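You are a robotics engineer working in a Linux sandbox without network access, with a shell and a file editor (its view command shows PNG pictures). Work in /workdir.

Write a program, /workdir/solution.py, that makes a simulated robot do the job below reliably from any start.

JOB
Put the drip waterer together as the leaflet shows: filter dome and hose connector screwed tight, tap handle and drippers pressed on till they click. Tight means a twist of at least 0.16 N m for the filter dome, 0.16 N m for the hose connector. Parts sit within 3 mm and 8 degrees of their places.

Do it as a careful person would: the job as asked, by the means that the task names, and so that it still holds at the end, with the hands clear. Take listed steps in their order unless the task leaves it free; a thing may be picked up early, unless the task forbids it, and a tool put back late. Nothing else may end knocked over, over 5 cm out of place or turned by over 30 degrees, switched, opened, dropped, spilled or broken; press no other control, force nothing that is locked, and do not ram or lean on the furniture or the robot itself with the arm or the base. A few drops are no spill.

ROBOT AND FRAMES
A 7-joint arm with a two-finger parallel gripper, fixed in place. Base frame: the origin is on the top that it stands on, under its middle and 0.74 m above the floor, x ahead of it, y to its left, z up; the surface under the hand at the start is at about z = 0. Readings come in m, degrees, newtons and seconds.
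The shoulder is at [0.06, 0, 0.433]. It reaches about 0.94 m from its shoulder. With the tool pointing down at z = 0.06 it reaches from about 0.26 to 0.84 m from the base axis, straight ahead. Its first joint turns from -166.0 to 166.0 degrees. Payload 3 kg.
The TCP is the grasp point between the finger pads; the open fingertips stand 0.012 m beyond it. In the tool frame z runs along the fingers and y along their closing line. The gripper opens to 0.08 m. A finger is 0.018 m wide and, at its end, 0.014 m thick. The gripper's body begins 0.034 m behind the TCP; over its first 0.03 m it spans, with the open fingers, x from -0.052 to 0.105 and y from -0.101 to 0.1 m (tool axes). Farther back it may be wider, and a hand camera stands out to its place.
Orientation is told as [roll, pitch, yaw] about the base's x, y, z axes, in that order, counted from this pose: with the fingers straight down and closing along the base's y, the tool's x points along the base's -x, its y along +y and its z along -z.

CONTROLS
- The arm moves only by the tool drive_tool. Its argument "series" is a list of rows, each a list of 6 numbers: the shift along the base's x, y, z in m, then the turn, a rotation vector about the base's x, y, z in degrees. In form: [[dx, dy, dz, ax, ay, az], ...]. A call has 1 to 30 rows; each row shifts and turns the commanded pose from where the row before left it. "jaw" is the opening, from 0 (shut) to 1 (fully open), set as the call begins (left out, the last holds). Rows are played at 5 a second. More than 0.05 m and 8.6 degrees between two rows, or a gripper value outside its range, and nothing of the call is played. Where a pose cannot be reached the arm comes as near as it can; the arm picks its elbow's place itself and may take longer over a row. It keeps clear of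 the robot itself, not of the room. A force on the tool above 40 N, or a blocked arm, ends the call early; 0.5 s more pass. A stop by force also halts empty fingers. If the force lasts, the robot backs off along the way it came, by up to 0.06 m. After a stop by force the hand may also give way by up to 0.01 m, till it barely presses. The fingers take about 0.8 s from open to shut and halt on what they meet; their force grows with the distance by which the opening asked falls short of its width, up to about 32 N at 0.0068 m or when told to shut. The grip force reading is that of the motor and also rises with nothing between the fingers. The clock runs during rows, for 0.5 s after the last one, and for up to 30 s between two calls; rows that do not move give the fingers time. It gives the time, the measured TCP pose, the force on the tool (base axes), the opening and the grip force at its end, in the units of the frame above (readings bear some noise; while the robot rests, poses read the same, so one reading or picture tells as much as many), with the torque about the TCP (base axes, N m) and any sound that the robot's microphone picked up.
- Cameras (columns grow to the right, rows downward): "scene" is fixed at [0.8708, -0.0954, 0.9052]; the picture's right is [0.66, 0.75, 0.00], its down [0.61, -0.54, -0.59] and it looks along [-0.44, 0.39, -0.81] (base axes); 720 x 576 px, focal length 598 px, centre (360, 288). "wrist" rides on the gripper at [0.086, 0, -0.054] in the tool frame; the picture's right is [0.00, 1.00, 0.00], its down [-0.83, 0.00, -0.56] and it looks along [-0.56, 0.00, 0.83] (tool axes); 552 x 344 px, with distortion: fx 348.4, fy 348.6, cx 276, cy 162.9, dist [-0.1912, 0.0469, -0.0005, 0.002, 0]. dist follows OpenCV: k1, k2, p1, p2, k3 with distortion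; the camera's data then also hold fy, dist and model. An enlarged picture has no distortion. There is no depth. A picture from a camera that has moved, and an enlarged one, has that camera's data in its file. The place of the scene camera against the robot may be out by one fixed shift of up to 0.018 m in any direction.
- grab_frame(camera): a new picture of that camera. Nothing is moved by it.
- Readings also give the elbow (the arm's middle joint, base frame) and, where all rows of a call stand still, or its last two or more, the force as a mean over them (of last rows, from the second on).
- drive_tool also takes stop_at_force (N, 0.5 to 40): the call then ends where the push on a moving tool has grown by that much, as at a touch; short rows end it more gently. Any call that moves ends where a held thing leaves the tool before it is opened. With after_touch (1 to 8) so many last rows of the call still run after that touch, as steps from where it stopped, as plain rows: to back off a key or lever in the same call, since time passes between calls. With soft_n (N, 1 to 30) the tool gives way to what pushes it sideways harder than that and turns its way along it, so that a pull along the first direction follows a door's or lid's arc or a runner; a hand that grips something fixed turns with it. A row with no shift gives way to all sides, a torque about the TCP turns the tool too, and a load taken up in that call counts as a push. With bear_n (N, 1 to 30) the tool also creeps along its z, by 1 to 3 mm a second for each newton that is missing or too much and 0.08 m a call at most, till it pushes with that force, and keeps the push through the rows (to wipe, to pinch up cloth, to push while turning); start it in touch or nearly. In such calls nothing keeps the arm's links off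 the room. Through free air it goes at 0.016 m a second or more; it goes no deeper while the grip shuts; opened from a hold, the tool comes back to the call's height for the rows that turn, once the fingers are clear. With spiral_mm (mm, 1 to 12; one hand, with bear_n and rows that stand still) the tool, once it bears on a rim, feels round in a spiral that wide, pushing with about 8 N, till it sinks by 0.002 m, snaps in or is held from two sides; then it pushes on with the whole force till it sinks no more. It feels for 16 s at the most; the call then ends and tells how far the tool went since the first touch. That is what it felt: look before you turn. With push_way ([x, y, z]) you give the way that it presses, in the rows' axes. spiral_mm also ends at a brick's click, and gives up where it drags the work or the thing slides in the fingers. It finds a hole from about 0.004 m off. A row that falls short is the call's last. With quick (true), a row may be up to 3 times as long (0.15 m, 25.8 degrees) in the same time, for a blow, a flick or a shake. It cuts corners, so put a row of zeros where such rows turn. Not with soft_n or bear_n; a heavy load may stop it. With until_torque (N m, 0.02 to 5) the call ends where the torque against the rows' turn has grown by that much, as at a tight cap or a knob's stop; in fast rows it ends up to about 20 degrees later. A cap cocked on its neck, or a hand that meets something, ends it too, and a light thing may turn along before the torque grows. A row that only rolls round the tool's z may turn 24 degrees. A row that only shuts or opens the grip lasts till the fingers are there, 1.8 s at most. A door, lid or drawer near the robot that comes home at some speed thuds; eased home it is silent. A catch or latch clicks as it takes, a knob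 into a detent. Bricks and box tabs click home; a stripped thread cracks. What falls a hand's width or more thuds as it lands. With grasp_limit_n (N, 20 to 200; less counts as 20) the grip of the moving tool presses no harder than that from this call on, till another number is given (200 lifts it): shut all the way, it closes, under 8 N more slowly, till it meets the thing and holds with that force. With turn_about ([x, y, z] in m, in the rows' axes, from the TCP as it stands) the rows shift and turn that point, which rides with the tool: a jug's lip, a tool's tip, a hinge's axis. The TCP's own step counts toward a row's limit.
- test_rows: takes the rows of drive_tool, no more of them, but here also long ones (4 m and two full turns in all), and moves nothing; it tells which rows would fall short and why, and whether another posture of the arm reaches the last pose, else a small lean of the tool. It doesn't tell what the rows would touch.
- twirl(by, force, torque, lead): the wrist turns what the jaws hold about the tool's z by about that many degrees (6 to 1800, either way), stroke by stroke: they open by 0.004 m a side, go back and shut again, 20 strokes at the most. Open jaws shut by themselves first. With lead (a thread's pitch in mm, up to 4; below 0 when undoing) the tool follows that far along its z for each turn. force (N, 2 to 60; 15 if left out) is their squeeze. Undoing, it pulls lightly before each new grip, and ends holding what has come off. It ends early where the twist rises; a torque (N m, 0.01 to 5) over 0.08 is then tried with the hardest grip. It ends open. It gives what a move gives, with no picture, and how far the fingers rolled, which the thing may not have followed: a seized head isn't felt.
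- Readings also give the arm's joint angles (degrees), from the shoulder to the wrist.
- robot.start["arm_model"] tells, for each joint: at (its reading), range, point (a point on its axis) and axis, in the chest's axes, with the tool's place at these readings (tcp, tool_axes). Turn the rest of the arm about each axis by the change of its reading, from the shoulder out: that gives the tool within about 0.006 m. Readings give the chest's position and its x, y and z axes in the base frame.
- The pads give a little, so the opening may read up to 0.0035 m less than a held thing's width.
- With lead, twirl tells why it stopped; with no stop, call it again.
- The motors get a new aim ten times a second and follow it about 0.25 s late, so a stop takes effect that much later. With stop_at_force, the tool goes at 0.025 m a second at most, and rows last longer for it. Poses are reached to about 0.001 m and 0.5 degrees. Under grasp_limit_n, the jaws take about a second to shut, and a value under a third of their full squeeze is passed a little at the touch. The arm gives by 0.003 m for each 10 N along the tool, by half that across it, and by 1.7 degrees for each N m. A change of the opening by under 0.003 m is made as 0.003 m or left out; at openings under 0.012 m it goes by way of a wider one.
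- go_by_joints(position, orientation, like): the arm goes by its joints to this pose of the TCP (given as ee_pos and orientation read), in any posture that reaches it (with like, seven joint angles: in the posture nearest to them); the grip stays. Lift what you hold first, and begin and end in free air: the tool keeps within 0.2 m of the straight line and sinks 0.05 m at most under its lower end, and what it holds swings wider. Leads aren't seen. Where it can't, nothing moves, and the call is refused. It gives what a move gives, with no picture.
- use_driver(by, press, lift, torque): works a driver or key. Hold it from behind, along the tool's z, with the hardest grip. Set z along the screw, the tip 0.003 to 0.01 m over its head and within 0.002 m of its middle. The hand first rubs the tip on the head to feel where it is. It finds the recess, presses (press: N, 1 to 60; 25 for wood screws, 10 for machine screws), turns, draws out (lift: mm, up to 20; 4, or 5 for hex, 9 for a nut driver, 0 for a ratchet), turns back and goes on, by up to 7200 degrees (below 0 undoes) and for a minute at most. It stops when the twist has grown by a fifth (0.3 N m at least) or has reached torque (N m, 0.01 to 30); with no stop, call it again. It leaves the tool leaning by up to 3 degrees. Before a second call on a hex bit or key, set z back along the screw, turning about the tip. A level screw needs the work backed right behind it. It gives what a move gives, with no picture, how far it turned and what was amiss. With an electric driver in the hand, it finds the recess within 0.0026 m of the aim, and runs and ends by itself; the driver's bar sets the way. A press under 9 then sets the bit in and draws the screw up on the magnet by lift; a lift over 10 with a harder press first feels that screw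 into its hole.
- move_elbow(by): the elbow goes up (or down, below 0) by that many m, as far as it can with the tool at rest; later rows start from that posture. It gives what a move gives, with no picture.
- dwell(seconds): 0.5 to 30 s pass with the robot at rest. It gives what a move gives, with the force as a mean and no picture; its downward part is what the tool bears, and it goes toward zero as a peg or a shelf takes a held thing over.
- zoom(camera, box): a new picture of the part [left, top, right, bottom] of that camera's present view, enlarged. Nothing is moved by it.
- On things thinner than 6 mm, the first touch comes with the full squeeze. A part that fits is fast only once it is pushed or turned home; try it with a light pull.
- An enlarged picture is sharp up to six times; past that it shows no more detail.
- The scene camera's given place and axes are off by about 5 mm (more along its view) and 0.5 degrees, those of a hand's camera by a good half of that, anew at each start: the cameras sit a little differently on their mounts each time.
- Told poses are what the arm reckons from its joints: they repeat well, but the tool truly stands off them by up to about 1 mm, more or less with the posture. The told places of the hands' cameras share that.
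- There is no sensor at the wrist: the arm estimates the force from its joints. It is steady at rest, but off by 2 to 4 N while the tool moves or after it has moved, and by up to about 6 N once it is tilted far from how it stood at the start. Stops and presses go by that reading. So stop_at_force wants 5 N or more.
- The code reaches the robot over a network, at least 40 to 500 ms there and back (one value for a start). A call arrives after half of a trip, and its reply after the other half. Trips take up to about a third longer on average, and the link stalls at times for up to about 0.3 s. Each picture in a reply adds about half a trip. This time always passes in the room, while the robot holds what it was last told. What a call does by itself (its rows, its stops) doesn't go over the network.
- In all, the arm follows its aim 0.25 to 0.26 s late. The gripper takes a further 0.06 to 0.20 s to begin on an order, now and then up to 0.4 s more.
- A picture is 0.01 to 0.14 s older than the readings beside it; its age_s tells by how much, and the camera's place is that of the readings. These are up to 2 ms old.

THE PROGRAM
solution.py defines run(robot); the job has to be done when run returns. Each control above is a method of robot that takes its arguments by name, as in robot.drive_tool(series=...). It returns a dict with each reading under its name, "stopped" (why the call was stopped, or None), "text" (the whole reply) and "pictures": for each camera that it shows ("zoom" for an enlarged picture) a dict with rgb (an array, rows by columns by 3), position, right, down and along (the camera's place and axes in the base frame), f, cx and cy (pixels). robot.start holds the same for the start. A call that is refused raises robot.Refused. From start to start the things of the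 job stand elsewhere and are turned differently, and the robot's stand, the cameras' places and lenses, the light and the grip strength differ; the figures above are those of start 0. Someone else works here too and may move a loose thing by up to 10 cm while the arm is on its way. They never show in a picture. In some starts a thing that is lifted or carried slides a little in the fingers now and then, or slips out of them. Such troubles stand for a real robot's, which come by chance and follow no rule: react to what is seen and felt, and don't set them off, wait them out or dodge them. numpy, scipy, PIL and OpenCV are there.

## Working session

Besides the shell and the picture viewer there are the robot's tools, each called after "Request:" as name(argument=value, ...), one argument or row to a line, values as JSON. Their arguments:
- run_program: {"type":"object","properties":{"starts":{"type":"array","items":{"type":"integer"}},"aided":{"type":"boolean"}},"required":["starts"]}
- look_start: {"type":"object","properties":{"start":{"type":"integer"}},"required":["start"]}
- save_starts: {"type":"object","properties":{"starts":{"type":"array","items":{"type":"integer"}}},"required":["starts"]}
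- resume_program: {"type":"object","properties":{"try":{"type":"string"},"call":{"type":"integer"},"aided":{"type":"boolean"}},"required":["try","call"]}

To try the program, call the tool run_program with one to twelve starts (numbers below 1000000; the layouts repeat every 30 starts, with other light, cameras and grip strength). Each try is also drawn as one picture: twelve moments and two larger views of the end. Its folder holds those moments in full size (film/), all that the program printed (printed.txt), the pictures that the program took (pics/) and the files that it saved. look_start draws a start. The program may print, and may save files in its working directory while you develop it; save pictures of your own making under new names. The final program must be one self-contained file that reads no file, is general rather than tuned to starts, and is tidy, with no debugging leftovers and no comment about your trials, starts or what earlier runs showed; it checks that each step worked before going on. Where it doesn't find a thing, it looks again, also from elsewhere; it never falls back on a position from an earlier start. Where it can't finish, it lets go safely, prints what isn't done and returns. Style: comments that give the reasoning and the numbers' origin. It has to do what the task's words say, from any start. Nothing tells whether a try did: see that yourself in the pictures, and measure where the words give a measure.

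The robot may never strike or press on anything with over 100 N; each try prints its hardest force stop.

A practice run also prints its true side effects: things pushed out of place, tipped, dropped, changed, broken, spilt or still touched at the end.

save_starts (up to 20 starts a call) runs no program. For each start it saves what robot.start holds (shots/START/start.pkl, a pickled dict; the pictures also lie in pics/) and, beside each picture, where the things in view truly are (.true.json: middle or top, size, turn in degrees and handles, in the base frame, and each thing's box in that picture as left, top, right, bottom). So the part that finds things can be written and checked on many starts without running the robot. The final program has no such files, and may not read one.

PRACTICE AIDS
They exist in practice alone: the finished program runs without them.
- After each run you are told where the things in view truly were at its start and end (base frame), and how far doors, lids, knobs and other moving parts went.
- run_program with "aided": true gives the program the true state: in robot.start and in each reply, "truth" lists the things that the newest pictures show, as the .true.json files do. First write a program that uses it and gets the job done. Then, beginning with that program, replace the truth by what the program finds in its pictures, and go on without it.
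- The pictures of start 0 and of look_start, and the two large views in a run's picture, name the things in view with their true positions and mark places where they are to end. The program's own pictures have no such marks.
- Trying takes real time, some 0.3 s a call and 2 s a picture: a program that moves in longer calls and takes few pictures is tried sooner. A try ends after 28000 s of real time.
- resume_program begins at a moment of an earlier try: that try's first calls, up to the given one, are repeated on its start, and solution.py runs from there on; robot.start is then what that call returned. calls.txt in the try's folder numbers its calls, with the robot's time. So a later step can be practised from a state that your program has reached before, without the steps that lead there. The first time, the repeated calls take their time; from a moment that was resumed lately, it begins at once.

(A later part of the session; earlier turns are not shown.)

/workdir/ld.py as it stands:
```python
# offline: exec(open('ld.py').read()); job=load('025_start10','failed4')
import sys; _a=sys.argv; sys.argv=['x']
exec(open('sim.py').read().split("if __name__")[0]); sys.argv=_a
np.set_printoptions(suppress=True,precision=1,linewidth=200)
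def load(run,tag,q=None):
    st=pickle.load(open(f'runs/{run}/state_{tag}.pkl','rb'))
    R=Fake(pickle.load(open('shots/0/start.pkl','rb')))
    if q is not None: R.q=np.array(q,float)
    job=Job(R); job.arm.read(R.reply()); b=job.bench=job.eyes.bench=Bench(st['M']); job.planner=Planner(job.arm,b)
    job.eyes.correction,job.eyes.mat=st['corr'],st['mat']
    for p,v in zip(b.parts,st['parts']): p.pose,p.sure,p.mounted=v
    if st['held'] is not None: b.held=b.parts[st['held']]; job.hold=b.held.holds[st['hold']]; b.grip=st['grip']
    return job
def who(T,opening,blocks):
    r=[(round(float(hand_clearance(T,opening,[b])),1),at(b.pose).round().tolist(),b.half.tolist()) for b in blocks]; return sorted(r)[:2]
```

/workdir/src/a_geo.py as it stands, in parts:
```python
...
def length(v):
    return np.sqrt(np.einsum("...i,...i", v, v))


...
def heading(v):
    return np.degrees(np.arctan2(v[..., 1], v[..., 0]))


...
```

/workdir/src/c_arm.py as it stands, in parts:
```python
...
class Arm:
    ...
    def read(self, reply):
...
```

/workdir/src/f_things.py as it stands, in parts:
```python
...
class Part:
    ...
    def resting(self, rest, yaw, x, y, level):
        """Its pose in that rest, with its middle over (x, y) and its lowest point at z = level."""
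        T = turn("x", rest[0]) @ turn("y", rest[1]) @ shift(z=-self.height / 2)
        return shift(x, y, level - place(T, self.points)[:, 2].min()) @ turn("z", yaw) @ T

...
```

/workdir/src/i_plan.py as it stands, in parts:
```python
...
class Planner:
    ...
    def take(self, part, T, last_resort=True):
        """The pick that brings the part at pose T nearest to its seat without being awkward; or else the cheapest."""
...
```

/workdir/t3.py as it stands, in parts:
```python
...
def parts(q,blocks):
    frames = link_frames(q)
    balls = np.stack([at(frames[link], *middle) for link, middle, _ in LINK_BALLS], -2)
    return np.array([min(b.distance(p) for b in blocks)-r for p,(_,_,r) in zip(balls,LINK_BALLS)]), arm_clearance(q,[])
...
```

```bash
cd /workdir && grep -h "spiral_mm" runs/02[6-9]_start*/log.txt runs/03*_start*/log.txt | grep -E " w 1[0-9]\.[0-9] " | grep -o "first touch: \[[^]]*\]" | sed 's/first touch: //' | tr '\n' ' '; cat > t26.py <<'EOF'
exec(open('ld.py').read())
job=load('037_start22','done1',[20,21,0,150,0,10,-10]); B=job.bench; M=B.manifold
for k,y in((1,372.5),(5,375)):
  p=B.parts[k]; o=[]
  for x in (-550,-450,-380,-330,-290,-250,250,290,330,380,450):
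    c=at(M,x,y,0); p.pose=p.resting(p.rests[1],heading(M[:2,0])+90,c[0],c[1],0.)
    m=job.planner.take(p,p.pose); o.append(f'{x}:'+(f'{m.hold.axis}{m.cost:.0f}' if m else '-')+f'(r{length(c[:2]-SHOULDER[:2]):.0f})')
  print(p.name,*o)
EOF
OMP_NUM_THREADS=1 python t26.py; grep -l "left the tool\|slipped out" runs/02[6-9]_start*/printed.txt runs/03[0-7]_start*/printed.txt | wc -l; cat runs/02[6-9]_start*/printed.txt runs/03[0-7]_start*/printed.txt | grep -c "left the tool\|slipped out"; grep -H "^Stopped" runs/02[6-9]_start*/printed.txt runs/03[0-7]_start*/printed.txt | cut -c6-90
```

```text
[-0.0018, -0.0018, -0.0109] [-0.0005, -0.0008, -0.0103] [-0.0015, 0.0011, -0.0097] [0.0004, -0.0019, -0.0109] [0.0008, -0.0014, -0.0097] [-0.0015, -0.0012, -0.0109] [-0.0007, 0.0014, -0.0095] [-0.0022, -0.0018, -0.0098] [0.0011, -0.0015, -0.0096] [0.0012, -0.0017, -0.011] [-0.0018, 0.0002, -0.0099] filter cartridge -550:-(r731) -450:-(r689) -380:-(r666) -330:-(r654) -290:-(r647) -250:-(r643) 250:-(r782) 290:-(r805) 330:-(r830) 380:-(r863) 450:-(r911)
red dripper -550:-(r734) -450:-(r691) -380:-(r669) -330:-(r657) -290:-(r650) -250:-(r646) 250:-(r784) 290:-(r807) 330:-(r832) 380:-(r865) 450:-(r913)
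15
28
026_start39/printed.txt:Stopped: the filter cartridge could not be fitted. Not fitted
026_start41/printed.txt:Stopped: the green dripper could not be fitted. Not fitted: g
030_start12/printed.txt:Stopped: the sealing ring could not be fitted. Not fitted: se
034_start135/printed.txt:Stopped: the red dripper could not be fitted. Not fitted: re
037_start22/printed.txt:Stopped: the filter cartridge could not be fitted. Not fitted
```

```bash
cd /workdir && wc -l src/*.py && cat src/j_job.py
```

```text
   105 src/a_geo.py
   187 src/b_kin.py
   215 src/c_arm.py
    53 src/dev.py
   197 src/e_see.py
   262 src/f_things.py
   183 src/g_bench.py
   247 src/h_eyes.py
   252 src/i_plan.py
   397 src/j_job.py
  2098 total
# ---------------------------------------------------------------------------
# The job.
# ---------------------------------------------------------------------------

# The job asks for 0.16 N m. The twist is read as a difference, which scatters by 0.08 N m,
# so it has to pass this in two strokes that the thread has also stopped.
TIGHT = 0.22


class Job:
    def __init__(self, robot):
        self.arm = Arm(robot)
        self.eyes = Eyes(self.arm)
        self.bench = self.planner = None
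        self.hold = None        # how the part in the hand is held
        self.home = None        # the tool's pose at which that part is home

    def prepare(self):
        for tries_left in (2, 1, 0):
            try:
                self.eyes.survey()
                break
            except Trouble as trouble:
                if not tries_left:
                    raise
                print(f"{trouble}; trying again")
        self.bench = self.eyes.bench
        self.planner = Planner(self.arm, self.bench)

    # Taking, holding and setting down

    def carry(self, grip):
        bench = self.bench
        bench.grip, bench.held.pose = grip, self.arm.pose @ inv(grip)
        self.arm.load = place(inv(grip), bench.held.skin)

    def holding(self):
        """The pads give, so the opening may read up to 3.5 mm under the part's width."""
        return -4.5 < self.arm.opening - self.hold.width < 2.5

    def let_go(self, opening):
        if self.bench.held:
            self.carry(self.bench.grip)
        self.bench.held, self.arm.load = None, np.zeros((0, 3))
        self.arm.grip(opening)

    def check_hold(self, over_seat=False):
        """Measures how the part sits in the fingers by now. False if it is there but can't be made out."""
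        grip = self.eyes.in_hand(over_seat)
        if not self.holding():
            raise Trouble(f"the {self.bench.held.name} has slipped out")
        if grip is not None:
            self.carry(grip)
        return grip is not None

    def pick(self, part, move, pictures):
        arm, bench = self.arm, self.bench
        self.planner.failed.append(move.tool)       # until the fingers hold the part
        arm.grip(move.opening)
        arm.travel(move.start, bench.obstacles())
        # Round parts roll a little, and someone may have moved things while the arm was on its way.
        arm.wait()
        expected = part.pose
        self.eyes.glance()
        picture = self.eyes.snap(part.middle(expected), 70 + part.radius)
        T, supports = bench.refine(pictures + [picture], part, expected)
        log("recheck", np.array(supports), difference(expected, T))  # DEV
        tool = T @ inv(expected) @ move.tool
        still_there = supports[-1] >= max(0.2, 0.4 - 0.15 * self.planner.whim)
        if not still_there or hand_clearance(tool, move.opening, bench.loose(but=part)) < 0:
            raise Trouble(f"things have moved round the {part.name}")
        part.pose = T
        arm.slide(tool @ shift(z=-8))
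        arm.feel(tool, 7)
        miss = difference(np.eye(4), inv(tool) @ arm.pose)
        log("pick error", miss)  # DEV
        if length(miss[:3]) > 4:
            raise Trouble(f"the fingers met something before the {part.name}")
        self.hold, self.home = move.hold, None
        arm.grip(0, grasp_limit_n=20 if move.hold.out else 200)       # the ring is soft
        if not self.holding():
            arm.grip(move.opening)
            raise Trouble(f"the {part.name} was missed")
        bench.held, self.planner.failed = part, []
        self.carry(move.grip @ step(miss * [1, 0, 1, 0, 1, 0]))       # the pads have lined it up the other ways
        lifted = shift(z=[20, 40, 60]) @ arm.pose                     # higher only if it had come to rest on a fitting
        arm.slide(lifted[np.argmax(clearance(place(lifted, arm.load), bench.obstacles()) > 0)])
        self.check_hold()

    def put(self, *rests):
        """Sets the held part down on a free spot of the mat, in the first of the rests that its grip allows."""
        arm, bench, part = self.arm, self.bench, self.bench.held
        for rest in rests + (None,):
            move = self.planner.put(part, bench.grip, self.hold, rest)
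            if move is not None:
                break
        else:
            raise NoWay(f"there is no way to set the {part.name} down")
        arm.travel(move.start, bench.obstacles())
        known = self.check_hold()
        self.eyes.glance()
        fingers = place(arm.pose, finger_points(self.hold.opening))
        lowest = min(place(part.pose, part.points)[:, 2].min(), fingers[:, 2].min())
        tool = shift(z=MAT_TOP - lowest) @ arm.pose
        loose = bench.loose()
        if min(hand_clearance(tool, self.hold.opening, loose), clearance(place(tool, arm.load), loose)) < 2:
            log([(p.name, p.middle().round(), p.tilt().round(), round(p.sure, 2), hand_clearance(tool, self.hold.opening, [b.moved(p.pose) for b in p.blocks]).round()) for p in bench.parts if not p.mounted and p is not part and length(p.middle() - at(tool)) < 200])  # DEV
            raise Trouble(f"the spot for the {part.name} is no longer free")
        arm.slide(shift(z=6 if known else 22) @ tool)
        arm.feel(shift(z=-1.5) @ tool)
        log("put", place(arm.pose @ inv(bench.grip), part.points)[:, 2].min(), part.tilt(arm.pose @ inv(bench.grip)))  # DEV
        self.let_go(self.hold.opening)
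        part.pose = self.planner.settled(part, part.pose, rest or part.rests[-1])
        arm.wait()
        arm.slide(arm.pose @ shift(z=-STANDOFF))

    def fetch(self, part):
        """Gets the part into the hand, upright. A lying part is first stood up and then taken anew from above."""
        for _ in range(6):
            pictures = self.eyes.locate(part)
            part.mounted = self.bench.on_seat(part)
            if part.mounted:
                return
            move = self.planner.take(part, part.pose)
            if move is None:
                raise NoWay(f"the {part.name} can't be reached")
            log("take", part.name, move.hold.axis, move.rest, angle(move.tool[:3, 2], -UP), move.cost)  # DEV
            self.pick(part, move, pictures)
            if move.rest is None:
                return
            self.put(move.rest, *part.rests)
        raise Trouble(f"the {part.name} does not stay standing")

    # Mounting

    def height(self):
        """How far the hand is over its place for the part that is home."""
        return self.arm.pose[2, 3] - self.home[2, 3]

    def hover(self, part):
        """Brings the held part over its seat, and measures both in one picture."""
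        arm, bench = self.arm, self.bench
        for _ in range(3):
            planned = bench.grip
            move = self.planner.mount(part, planned, self.hold)
            if move is None:
                raise NoWay(f"there is no way to the seat of the {part.name}")
            arm.travel(move.start, bench.obstacles())
            self.check_hold(over_seat=True)
            slip = difference(planned, bench.grip)
            if length(slip[:3]) < 2 and length(slip[3:]) < 4:
                seat = bench.seat(part)
                spin = heading((inv(seat) @ part.pose)[:2, 0])
                self.home = seat @ turn("z", spin if part.round else 180 * round(spin / 180)) @ bench.grip
                return
        raise Trouble(f"the {part.name} has shifted in the fingers")

    def set_on(self, part):
        """Sets the held part on its fitting; where it stays on the rim, it is lifted and measured anew."""
        for _ in range(3):
            self.hover(part)
            save_state(self, "hover%d" % self.bench.parts.index(part))  # DEV
            went_on = self.lower(part) or not self.lift_off(part)
            if not self.holding():
                raise Trouble(f"the {part.name} has slipped out")
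            if went_on:
                part.mounted = True
                return
        raise Trouble(f"the {part.name} does not go on")

    def lower(self, part):
        """Lowers the held part from over its seat. False if it does not get past the rim."""
        arm = self.arm
        arm.heard = ""
        arm.slide(shift(z=max(part.rise, part.drop) + 6) @ self.home, stride=3, stop_at_force=10)
        if part.over:
            arm.slide(shift(z=part.rim + 4) @ self.home, stride=2, stop_at_force=8)
        arm.feel(shift(z=part.drop) @ self.home)
        log("touch", self.height())  # DEV
        if part.joint == "laid":
            return True
        arm.bear(6)
        log("bear", self.height())  # DEV
        if self.height() < part.rim - 2.5:
            return True
        outcome = arm.bear(10, spiral_mm=4)["stopped"] or ""
        log("spiral", self.height(), outcome)  # DEV
        self.home[:2, 3] = arm.pose[:2, 3]
        # The dome's thread begins right at the rim, so there only the sideways feel can tell.
        caught = part.pitch and "it sank" in outcome and self.height() < part.rim + 6
        return caught or self.height() < part.rim - 2.5

    def adopt(self, part):
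        """Takes over a part that has fallen right on its seat, as if the hand had set it there."""
        self.hold = next(hold for hold in part.holds if hold.final)
        grips, costs = self.planner.grips(part, np.eye(4), self.hold, part.slants)
        moves = (self.planner.mount(part, grip, self.hold) for grip in grips[np.argsort(costs)])
        move = next(filter(None, moves), None)
        if move is None:
            raise NoWay(f"there is no way to the seat of the {part.name}")
        self.home = shift(z=-part.drop) @ move.tool

    def lift_off(self, part):
        """Draws the held part straight up from its seat. False if the fitting holds on to it."""
        # Ceasing to push already changes the force by up to 10 N; the rest is a light pull.
        for _ in range(2):
            self.arm.slide(shift(z=part.rise + HOVER) @ self.home, stride=2, stop_at_force=16)
            log("lift off", self.height())  # DEV
            if self.height() > part.rise + HOVER / 2:
                return True
        return False

    def release(self, part):
        self.let_go(self.hold.width + 7)
        part.pose = self.bench.seat(part)

    def come_back(self, part):
        """Brings the empty hand to where it let the part go."""
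        arm, above = self.arm, shift(z=STANDOFF) @ self.home
        if length(arm.pose[:2, 3] - above[:2, 3]) > 5 or angle(arm.pose[:3, 0], above[:3, 0]) > 5:
            stroke = STROKE * (part.joint == "screwed")
            move = self.planner.reach(self.home, above, self.bench.obstacles(but=part), stroke=stroke)
            if move is None:
                raise NoWay(f"there is no way back to the {part.name}")
            arm.grip(self.hold.width + 7)
            arm.travel(move.start, self.bench.obstacles())

    def lay(self, part):
        """Lets the ring fall round the neck. If it has hung on the thread, a fingertip on each side presses it down."""
        if self.bench.held:
            self.release(part)
        else:
            self.press(part)

    def press(self, part):
        """Pushes the part home: in the fingers as far as they hold it, then with the fingertips from above."""
        arm = self.arm
        if self.bench.held:
            for force in (11, 16):          # from about 18 N on it would slide in the fingers
                if "snap" not in arm.heard:
                    arm.bear(force)
                    log("push", force, self.height(), arm.heard)  # DEV
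            self.release(part)
            if "snap" in arm.heard:
                return
        else:
            self.come_back(part)
        on_top = self.planner.push(part, self.home)
        arm.slide(shift(z=on_top[2, 3] + part.rim + 5 - arm.pose[2, 3]) @ arm.pose)
        arm.slide(shift(z=part.rim + 3) @ on_top)
        arm.grip(part.push[1])
        arm.feel(on_top)
        calm = arm.force[:2]
        # Push fits take up to about 25 N. The arm gives sideways under the load, by 0.15 mm for each
        # newton; it is moved by as much, so that the push stays straight.
        for force in (15, 22, 22, 30, 30):
            arm.bear(force, aside=np.clip(0.15 * (arm.force[:2] - calm), -1, 1))
            left = arm.pose[2, 3] - on_top[2, 3]
            log("press", force, left, arm.force, arm.heard)  # DEV
            # 4 mm below the part's top there is no part under the fingertips, and nothing to press.
            done = left < -4 or ("snap" in arm.heard if part.joint == "clicked" else left < 1)
            if done:
                break
        arm.bear(2)         # a plain move would begin by adding the push once more
        if not done:        # the force may read 6 N more than it is
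            arm.feel(shift(z=-14) @ arm.pose, 32)
            log("last push", arm.pose[2, 3] - on_top[2, 3], arm.force, arm.heard)  # DEV

    def screw(self, part):
        """Screws the part on, stroke by stroke, until it resists with more than the twist asked for."""
        arm, seat = self.arm, self.bench.seat(part)
        axis, turned, proofs = seat[:3, 3], 0.0, 0
        if self.bench.held:
            height = self.height()
        else:
            self.come_back(part)
            height = part.pose[2, 3] - axis[2]
        # After the first stroke the hand takes the part square and on its axis.
        spin = heading((inv(seat) @ self.home)[:2, 0]) - 180
        square = seat @ turn("z", spin) @ shift(z=self.home[2, 3] - axis[2]) @ FINGERS_DOWN
        while turned < 6 * 360:
            if not self.bench.held:
                arm.slide(shift(z=max(0.0, height - part.pitch * turned / 360)) @ square, stride=6)
                # The fingers slip on the part at about 0.6 N m with these grips, which spares the thread.
                arm.grip(0, grasp_limit_n=20 if self.hold.width > 40 else 200)
                if not self.holding():
                    raise Trouble(f"the {part.name} is not on its thread")
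            idle = arm.twist
            went = arm.swing(axis, -STROKE, 5, bear_n=5, push_way=[0, 0, -1], until_torque=0.25)
            resisted = bool(arm.reply["stopped"])
            # Such a stop lets the twist go, so it is built up anew, over one flat of the part at most.
            for _ in range(8 * resisted):
                if went < STROKE - 3 and arm.twist - idle < 0.35:
                    went += arm.swing(axis, -3, 3)
            # The reading's zero drifts; what goes away as the fingers open was real.
            twist = arm.twist
            self.release(part)
            turned, proofs = turned + went, proofs + (resisted and twist - arm.twist > TIGHT)
            log("stroke", turned, resisted, twist - arm.twist) if resisted else 0  # DEV
            if proofs == 2:
                return
            arm.drive([[0, 0, 0.4, 0, 0, went / 5]] * 5)       # back, and up by what the push had added
        raise Trouble(f"the {part.name} does not get tight")

    def confirm(self, part):
        """Lifts the hand off and looks whether the part sits as the job asks, within 3 mm and 8 degrees."""
        above = shift(z=max(0.0, STANDOFF + part.drop - self.height())) @ self.arm.pose
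        if self.arm.slide(above, stride=5)["stopped"]:      # the fingers must not stay astride the part
            self.arm.slide(above, stride=2)
        off = self.look_at_seat(part)
        if off is None or length(off[:3]) > 3 or length(off[3:5 if part.round else 6]) > 8:
            raise Trouble(f"the {part.name} does not sit right")
        if part.joint == "clicked" and "snap" not in self.arm.heard and off[2] > 0.5:
            raise Trouble(f"the {part.name} has not clicked")

    def look_at_seat(self, part):
        """Finds out whether the part is on its seat, and returns how far off it is there."""
        off = self.eyes.inspect(part)
        part.mounted, part.sure = off is not None, float(off is not None)
        if part.mounted:
            part.pose = self.bench.seat(part) @ shift(z=off[2])
        return off

    def back_off(self):
        """Leaves whatever the hand is at, and sets down what it still holds."""
        arm, part = self.arm, self.bench.held
        if part and self.holding() and not part.mounted and self.at_seat(part):
            part.mounted = not self.lift_off(part)
        if part and (part.mounted or not self.holding()):
            self.let_go(self.hold.width + 7)
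            part.pose, part.sure = (self.bench.seat(part), 1.0) if part.mounted else (part.pose, 0.0)
        ways = [arm.pose, arm.pose @ shift(z=-30), shift(z=30) @ arm.pose]
        rooms = [-np.inf if q is None else min(12.0, arm.room(q, self.bench.obstacles()))
                 for q in (follow(arm.joints, T) for T in ways)]
        arm.slide(ways[np.argmax(rooms)], stride=3, stop_at_force=25)
        if self.bench.held:
            self.put(*part.rests)

    def at_seat(self, part):
        off = at(inv(self.bench.seat(part)) @ self.arm.pose @ inv(self.bench.grip))
        return self.home is not None and length(off[:2]) < 10 and off[2] < part.rise + HOVER / 2

    def fit(self, part):
        """One step of the leaflet, tried anew where something goes wrong."""
        self.home, self.arm.heard, failures = None, "", 0
        while failures < 16:
            self.planner.whim = min(0.4 * failures, 3.0)
            try:
                if failures:
                    self.back_off()
                    if part.mounted or (not part.sure and self.bench.from_seat(part) < 45):
                        self.look_at_seat(part)
                if not part.mounted:
                    self.fetch(part)
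                if self.bench.held:
                    self.set_on(part)
                elif self.home is None:
                    self.adopt(part)
                {"laid": self.lay, "screwed": self.screw}.get(part.joint, self.press)(part)
                self.confirm(part)
                return
            except Trouble as trouble:
                print(f"{trouble}; trying again") if not QUIET else 0  # DEV
                print(f"{trouble}; trying again")  # FINAL
                log("TROUBLE", trouble)  # DEV
                failures += 4 if isinstance(trouble, Lost) else 1       # a search takes long
        raise Trouble(f"the {part.name} could not be fitted")

    def leave(self):
        """Ends with an empty hand, well above the work."""
        arm = self.arm
        if self.bench and self.bench.held:
            with suppress(Trouble):
                self.back_off()
        with suppress(Trouble):
            if self.bench and self.bench.held:      # with no planned way down, it goes straight down until it touches
                arm.slide(shift(z=-arm.lowest(arm.pose)) @ arm.pose, stride=3, stop_at_force=6)
                self.let_go(self.hold.opening)
            arm.slide(shift(z=max(0.0, 180 - arm.lowest(arm.pose))) @ arm.pose, stride=5, stop_at_force=20)
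            arm.grip(80)
            if self.bench:
                self.eyes.overlook(*SURVEY[0])


def run(robot):
    job, done = Job(robot), 0
    try:
        job.prepare()
        for part in job.bench.parts:
            job.fit(part)
            done += 1
            save_state(job, "done%d" % done)  # DEV
        print("The drip waterer is put together.")
    except Trouble as trouble:
        print(f"Stopped: {trouble}. Not fitted:", ", ".join(part.name for part in make_parts()[done:]))
    finally:
        job.leave()
```

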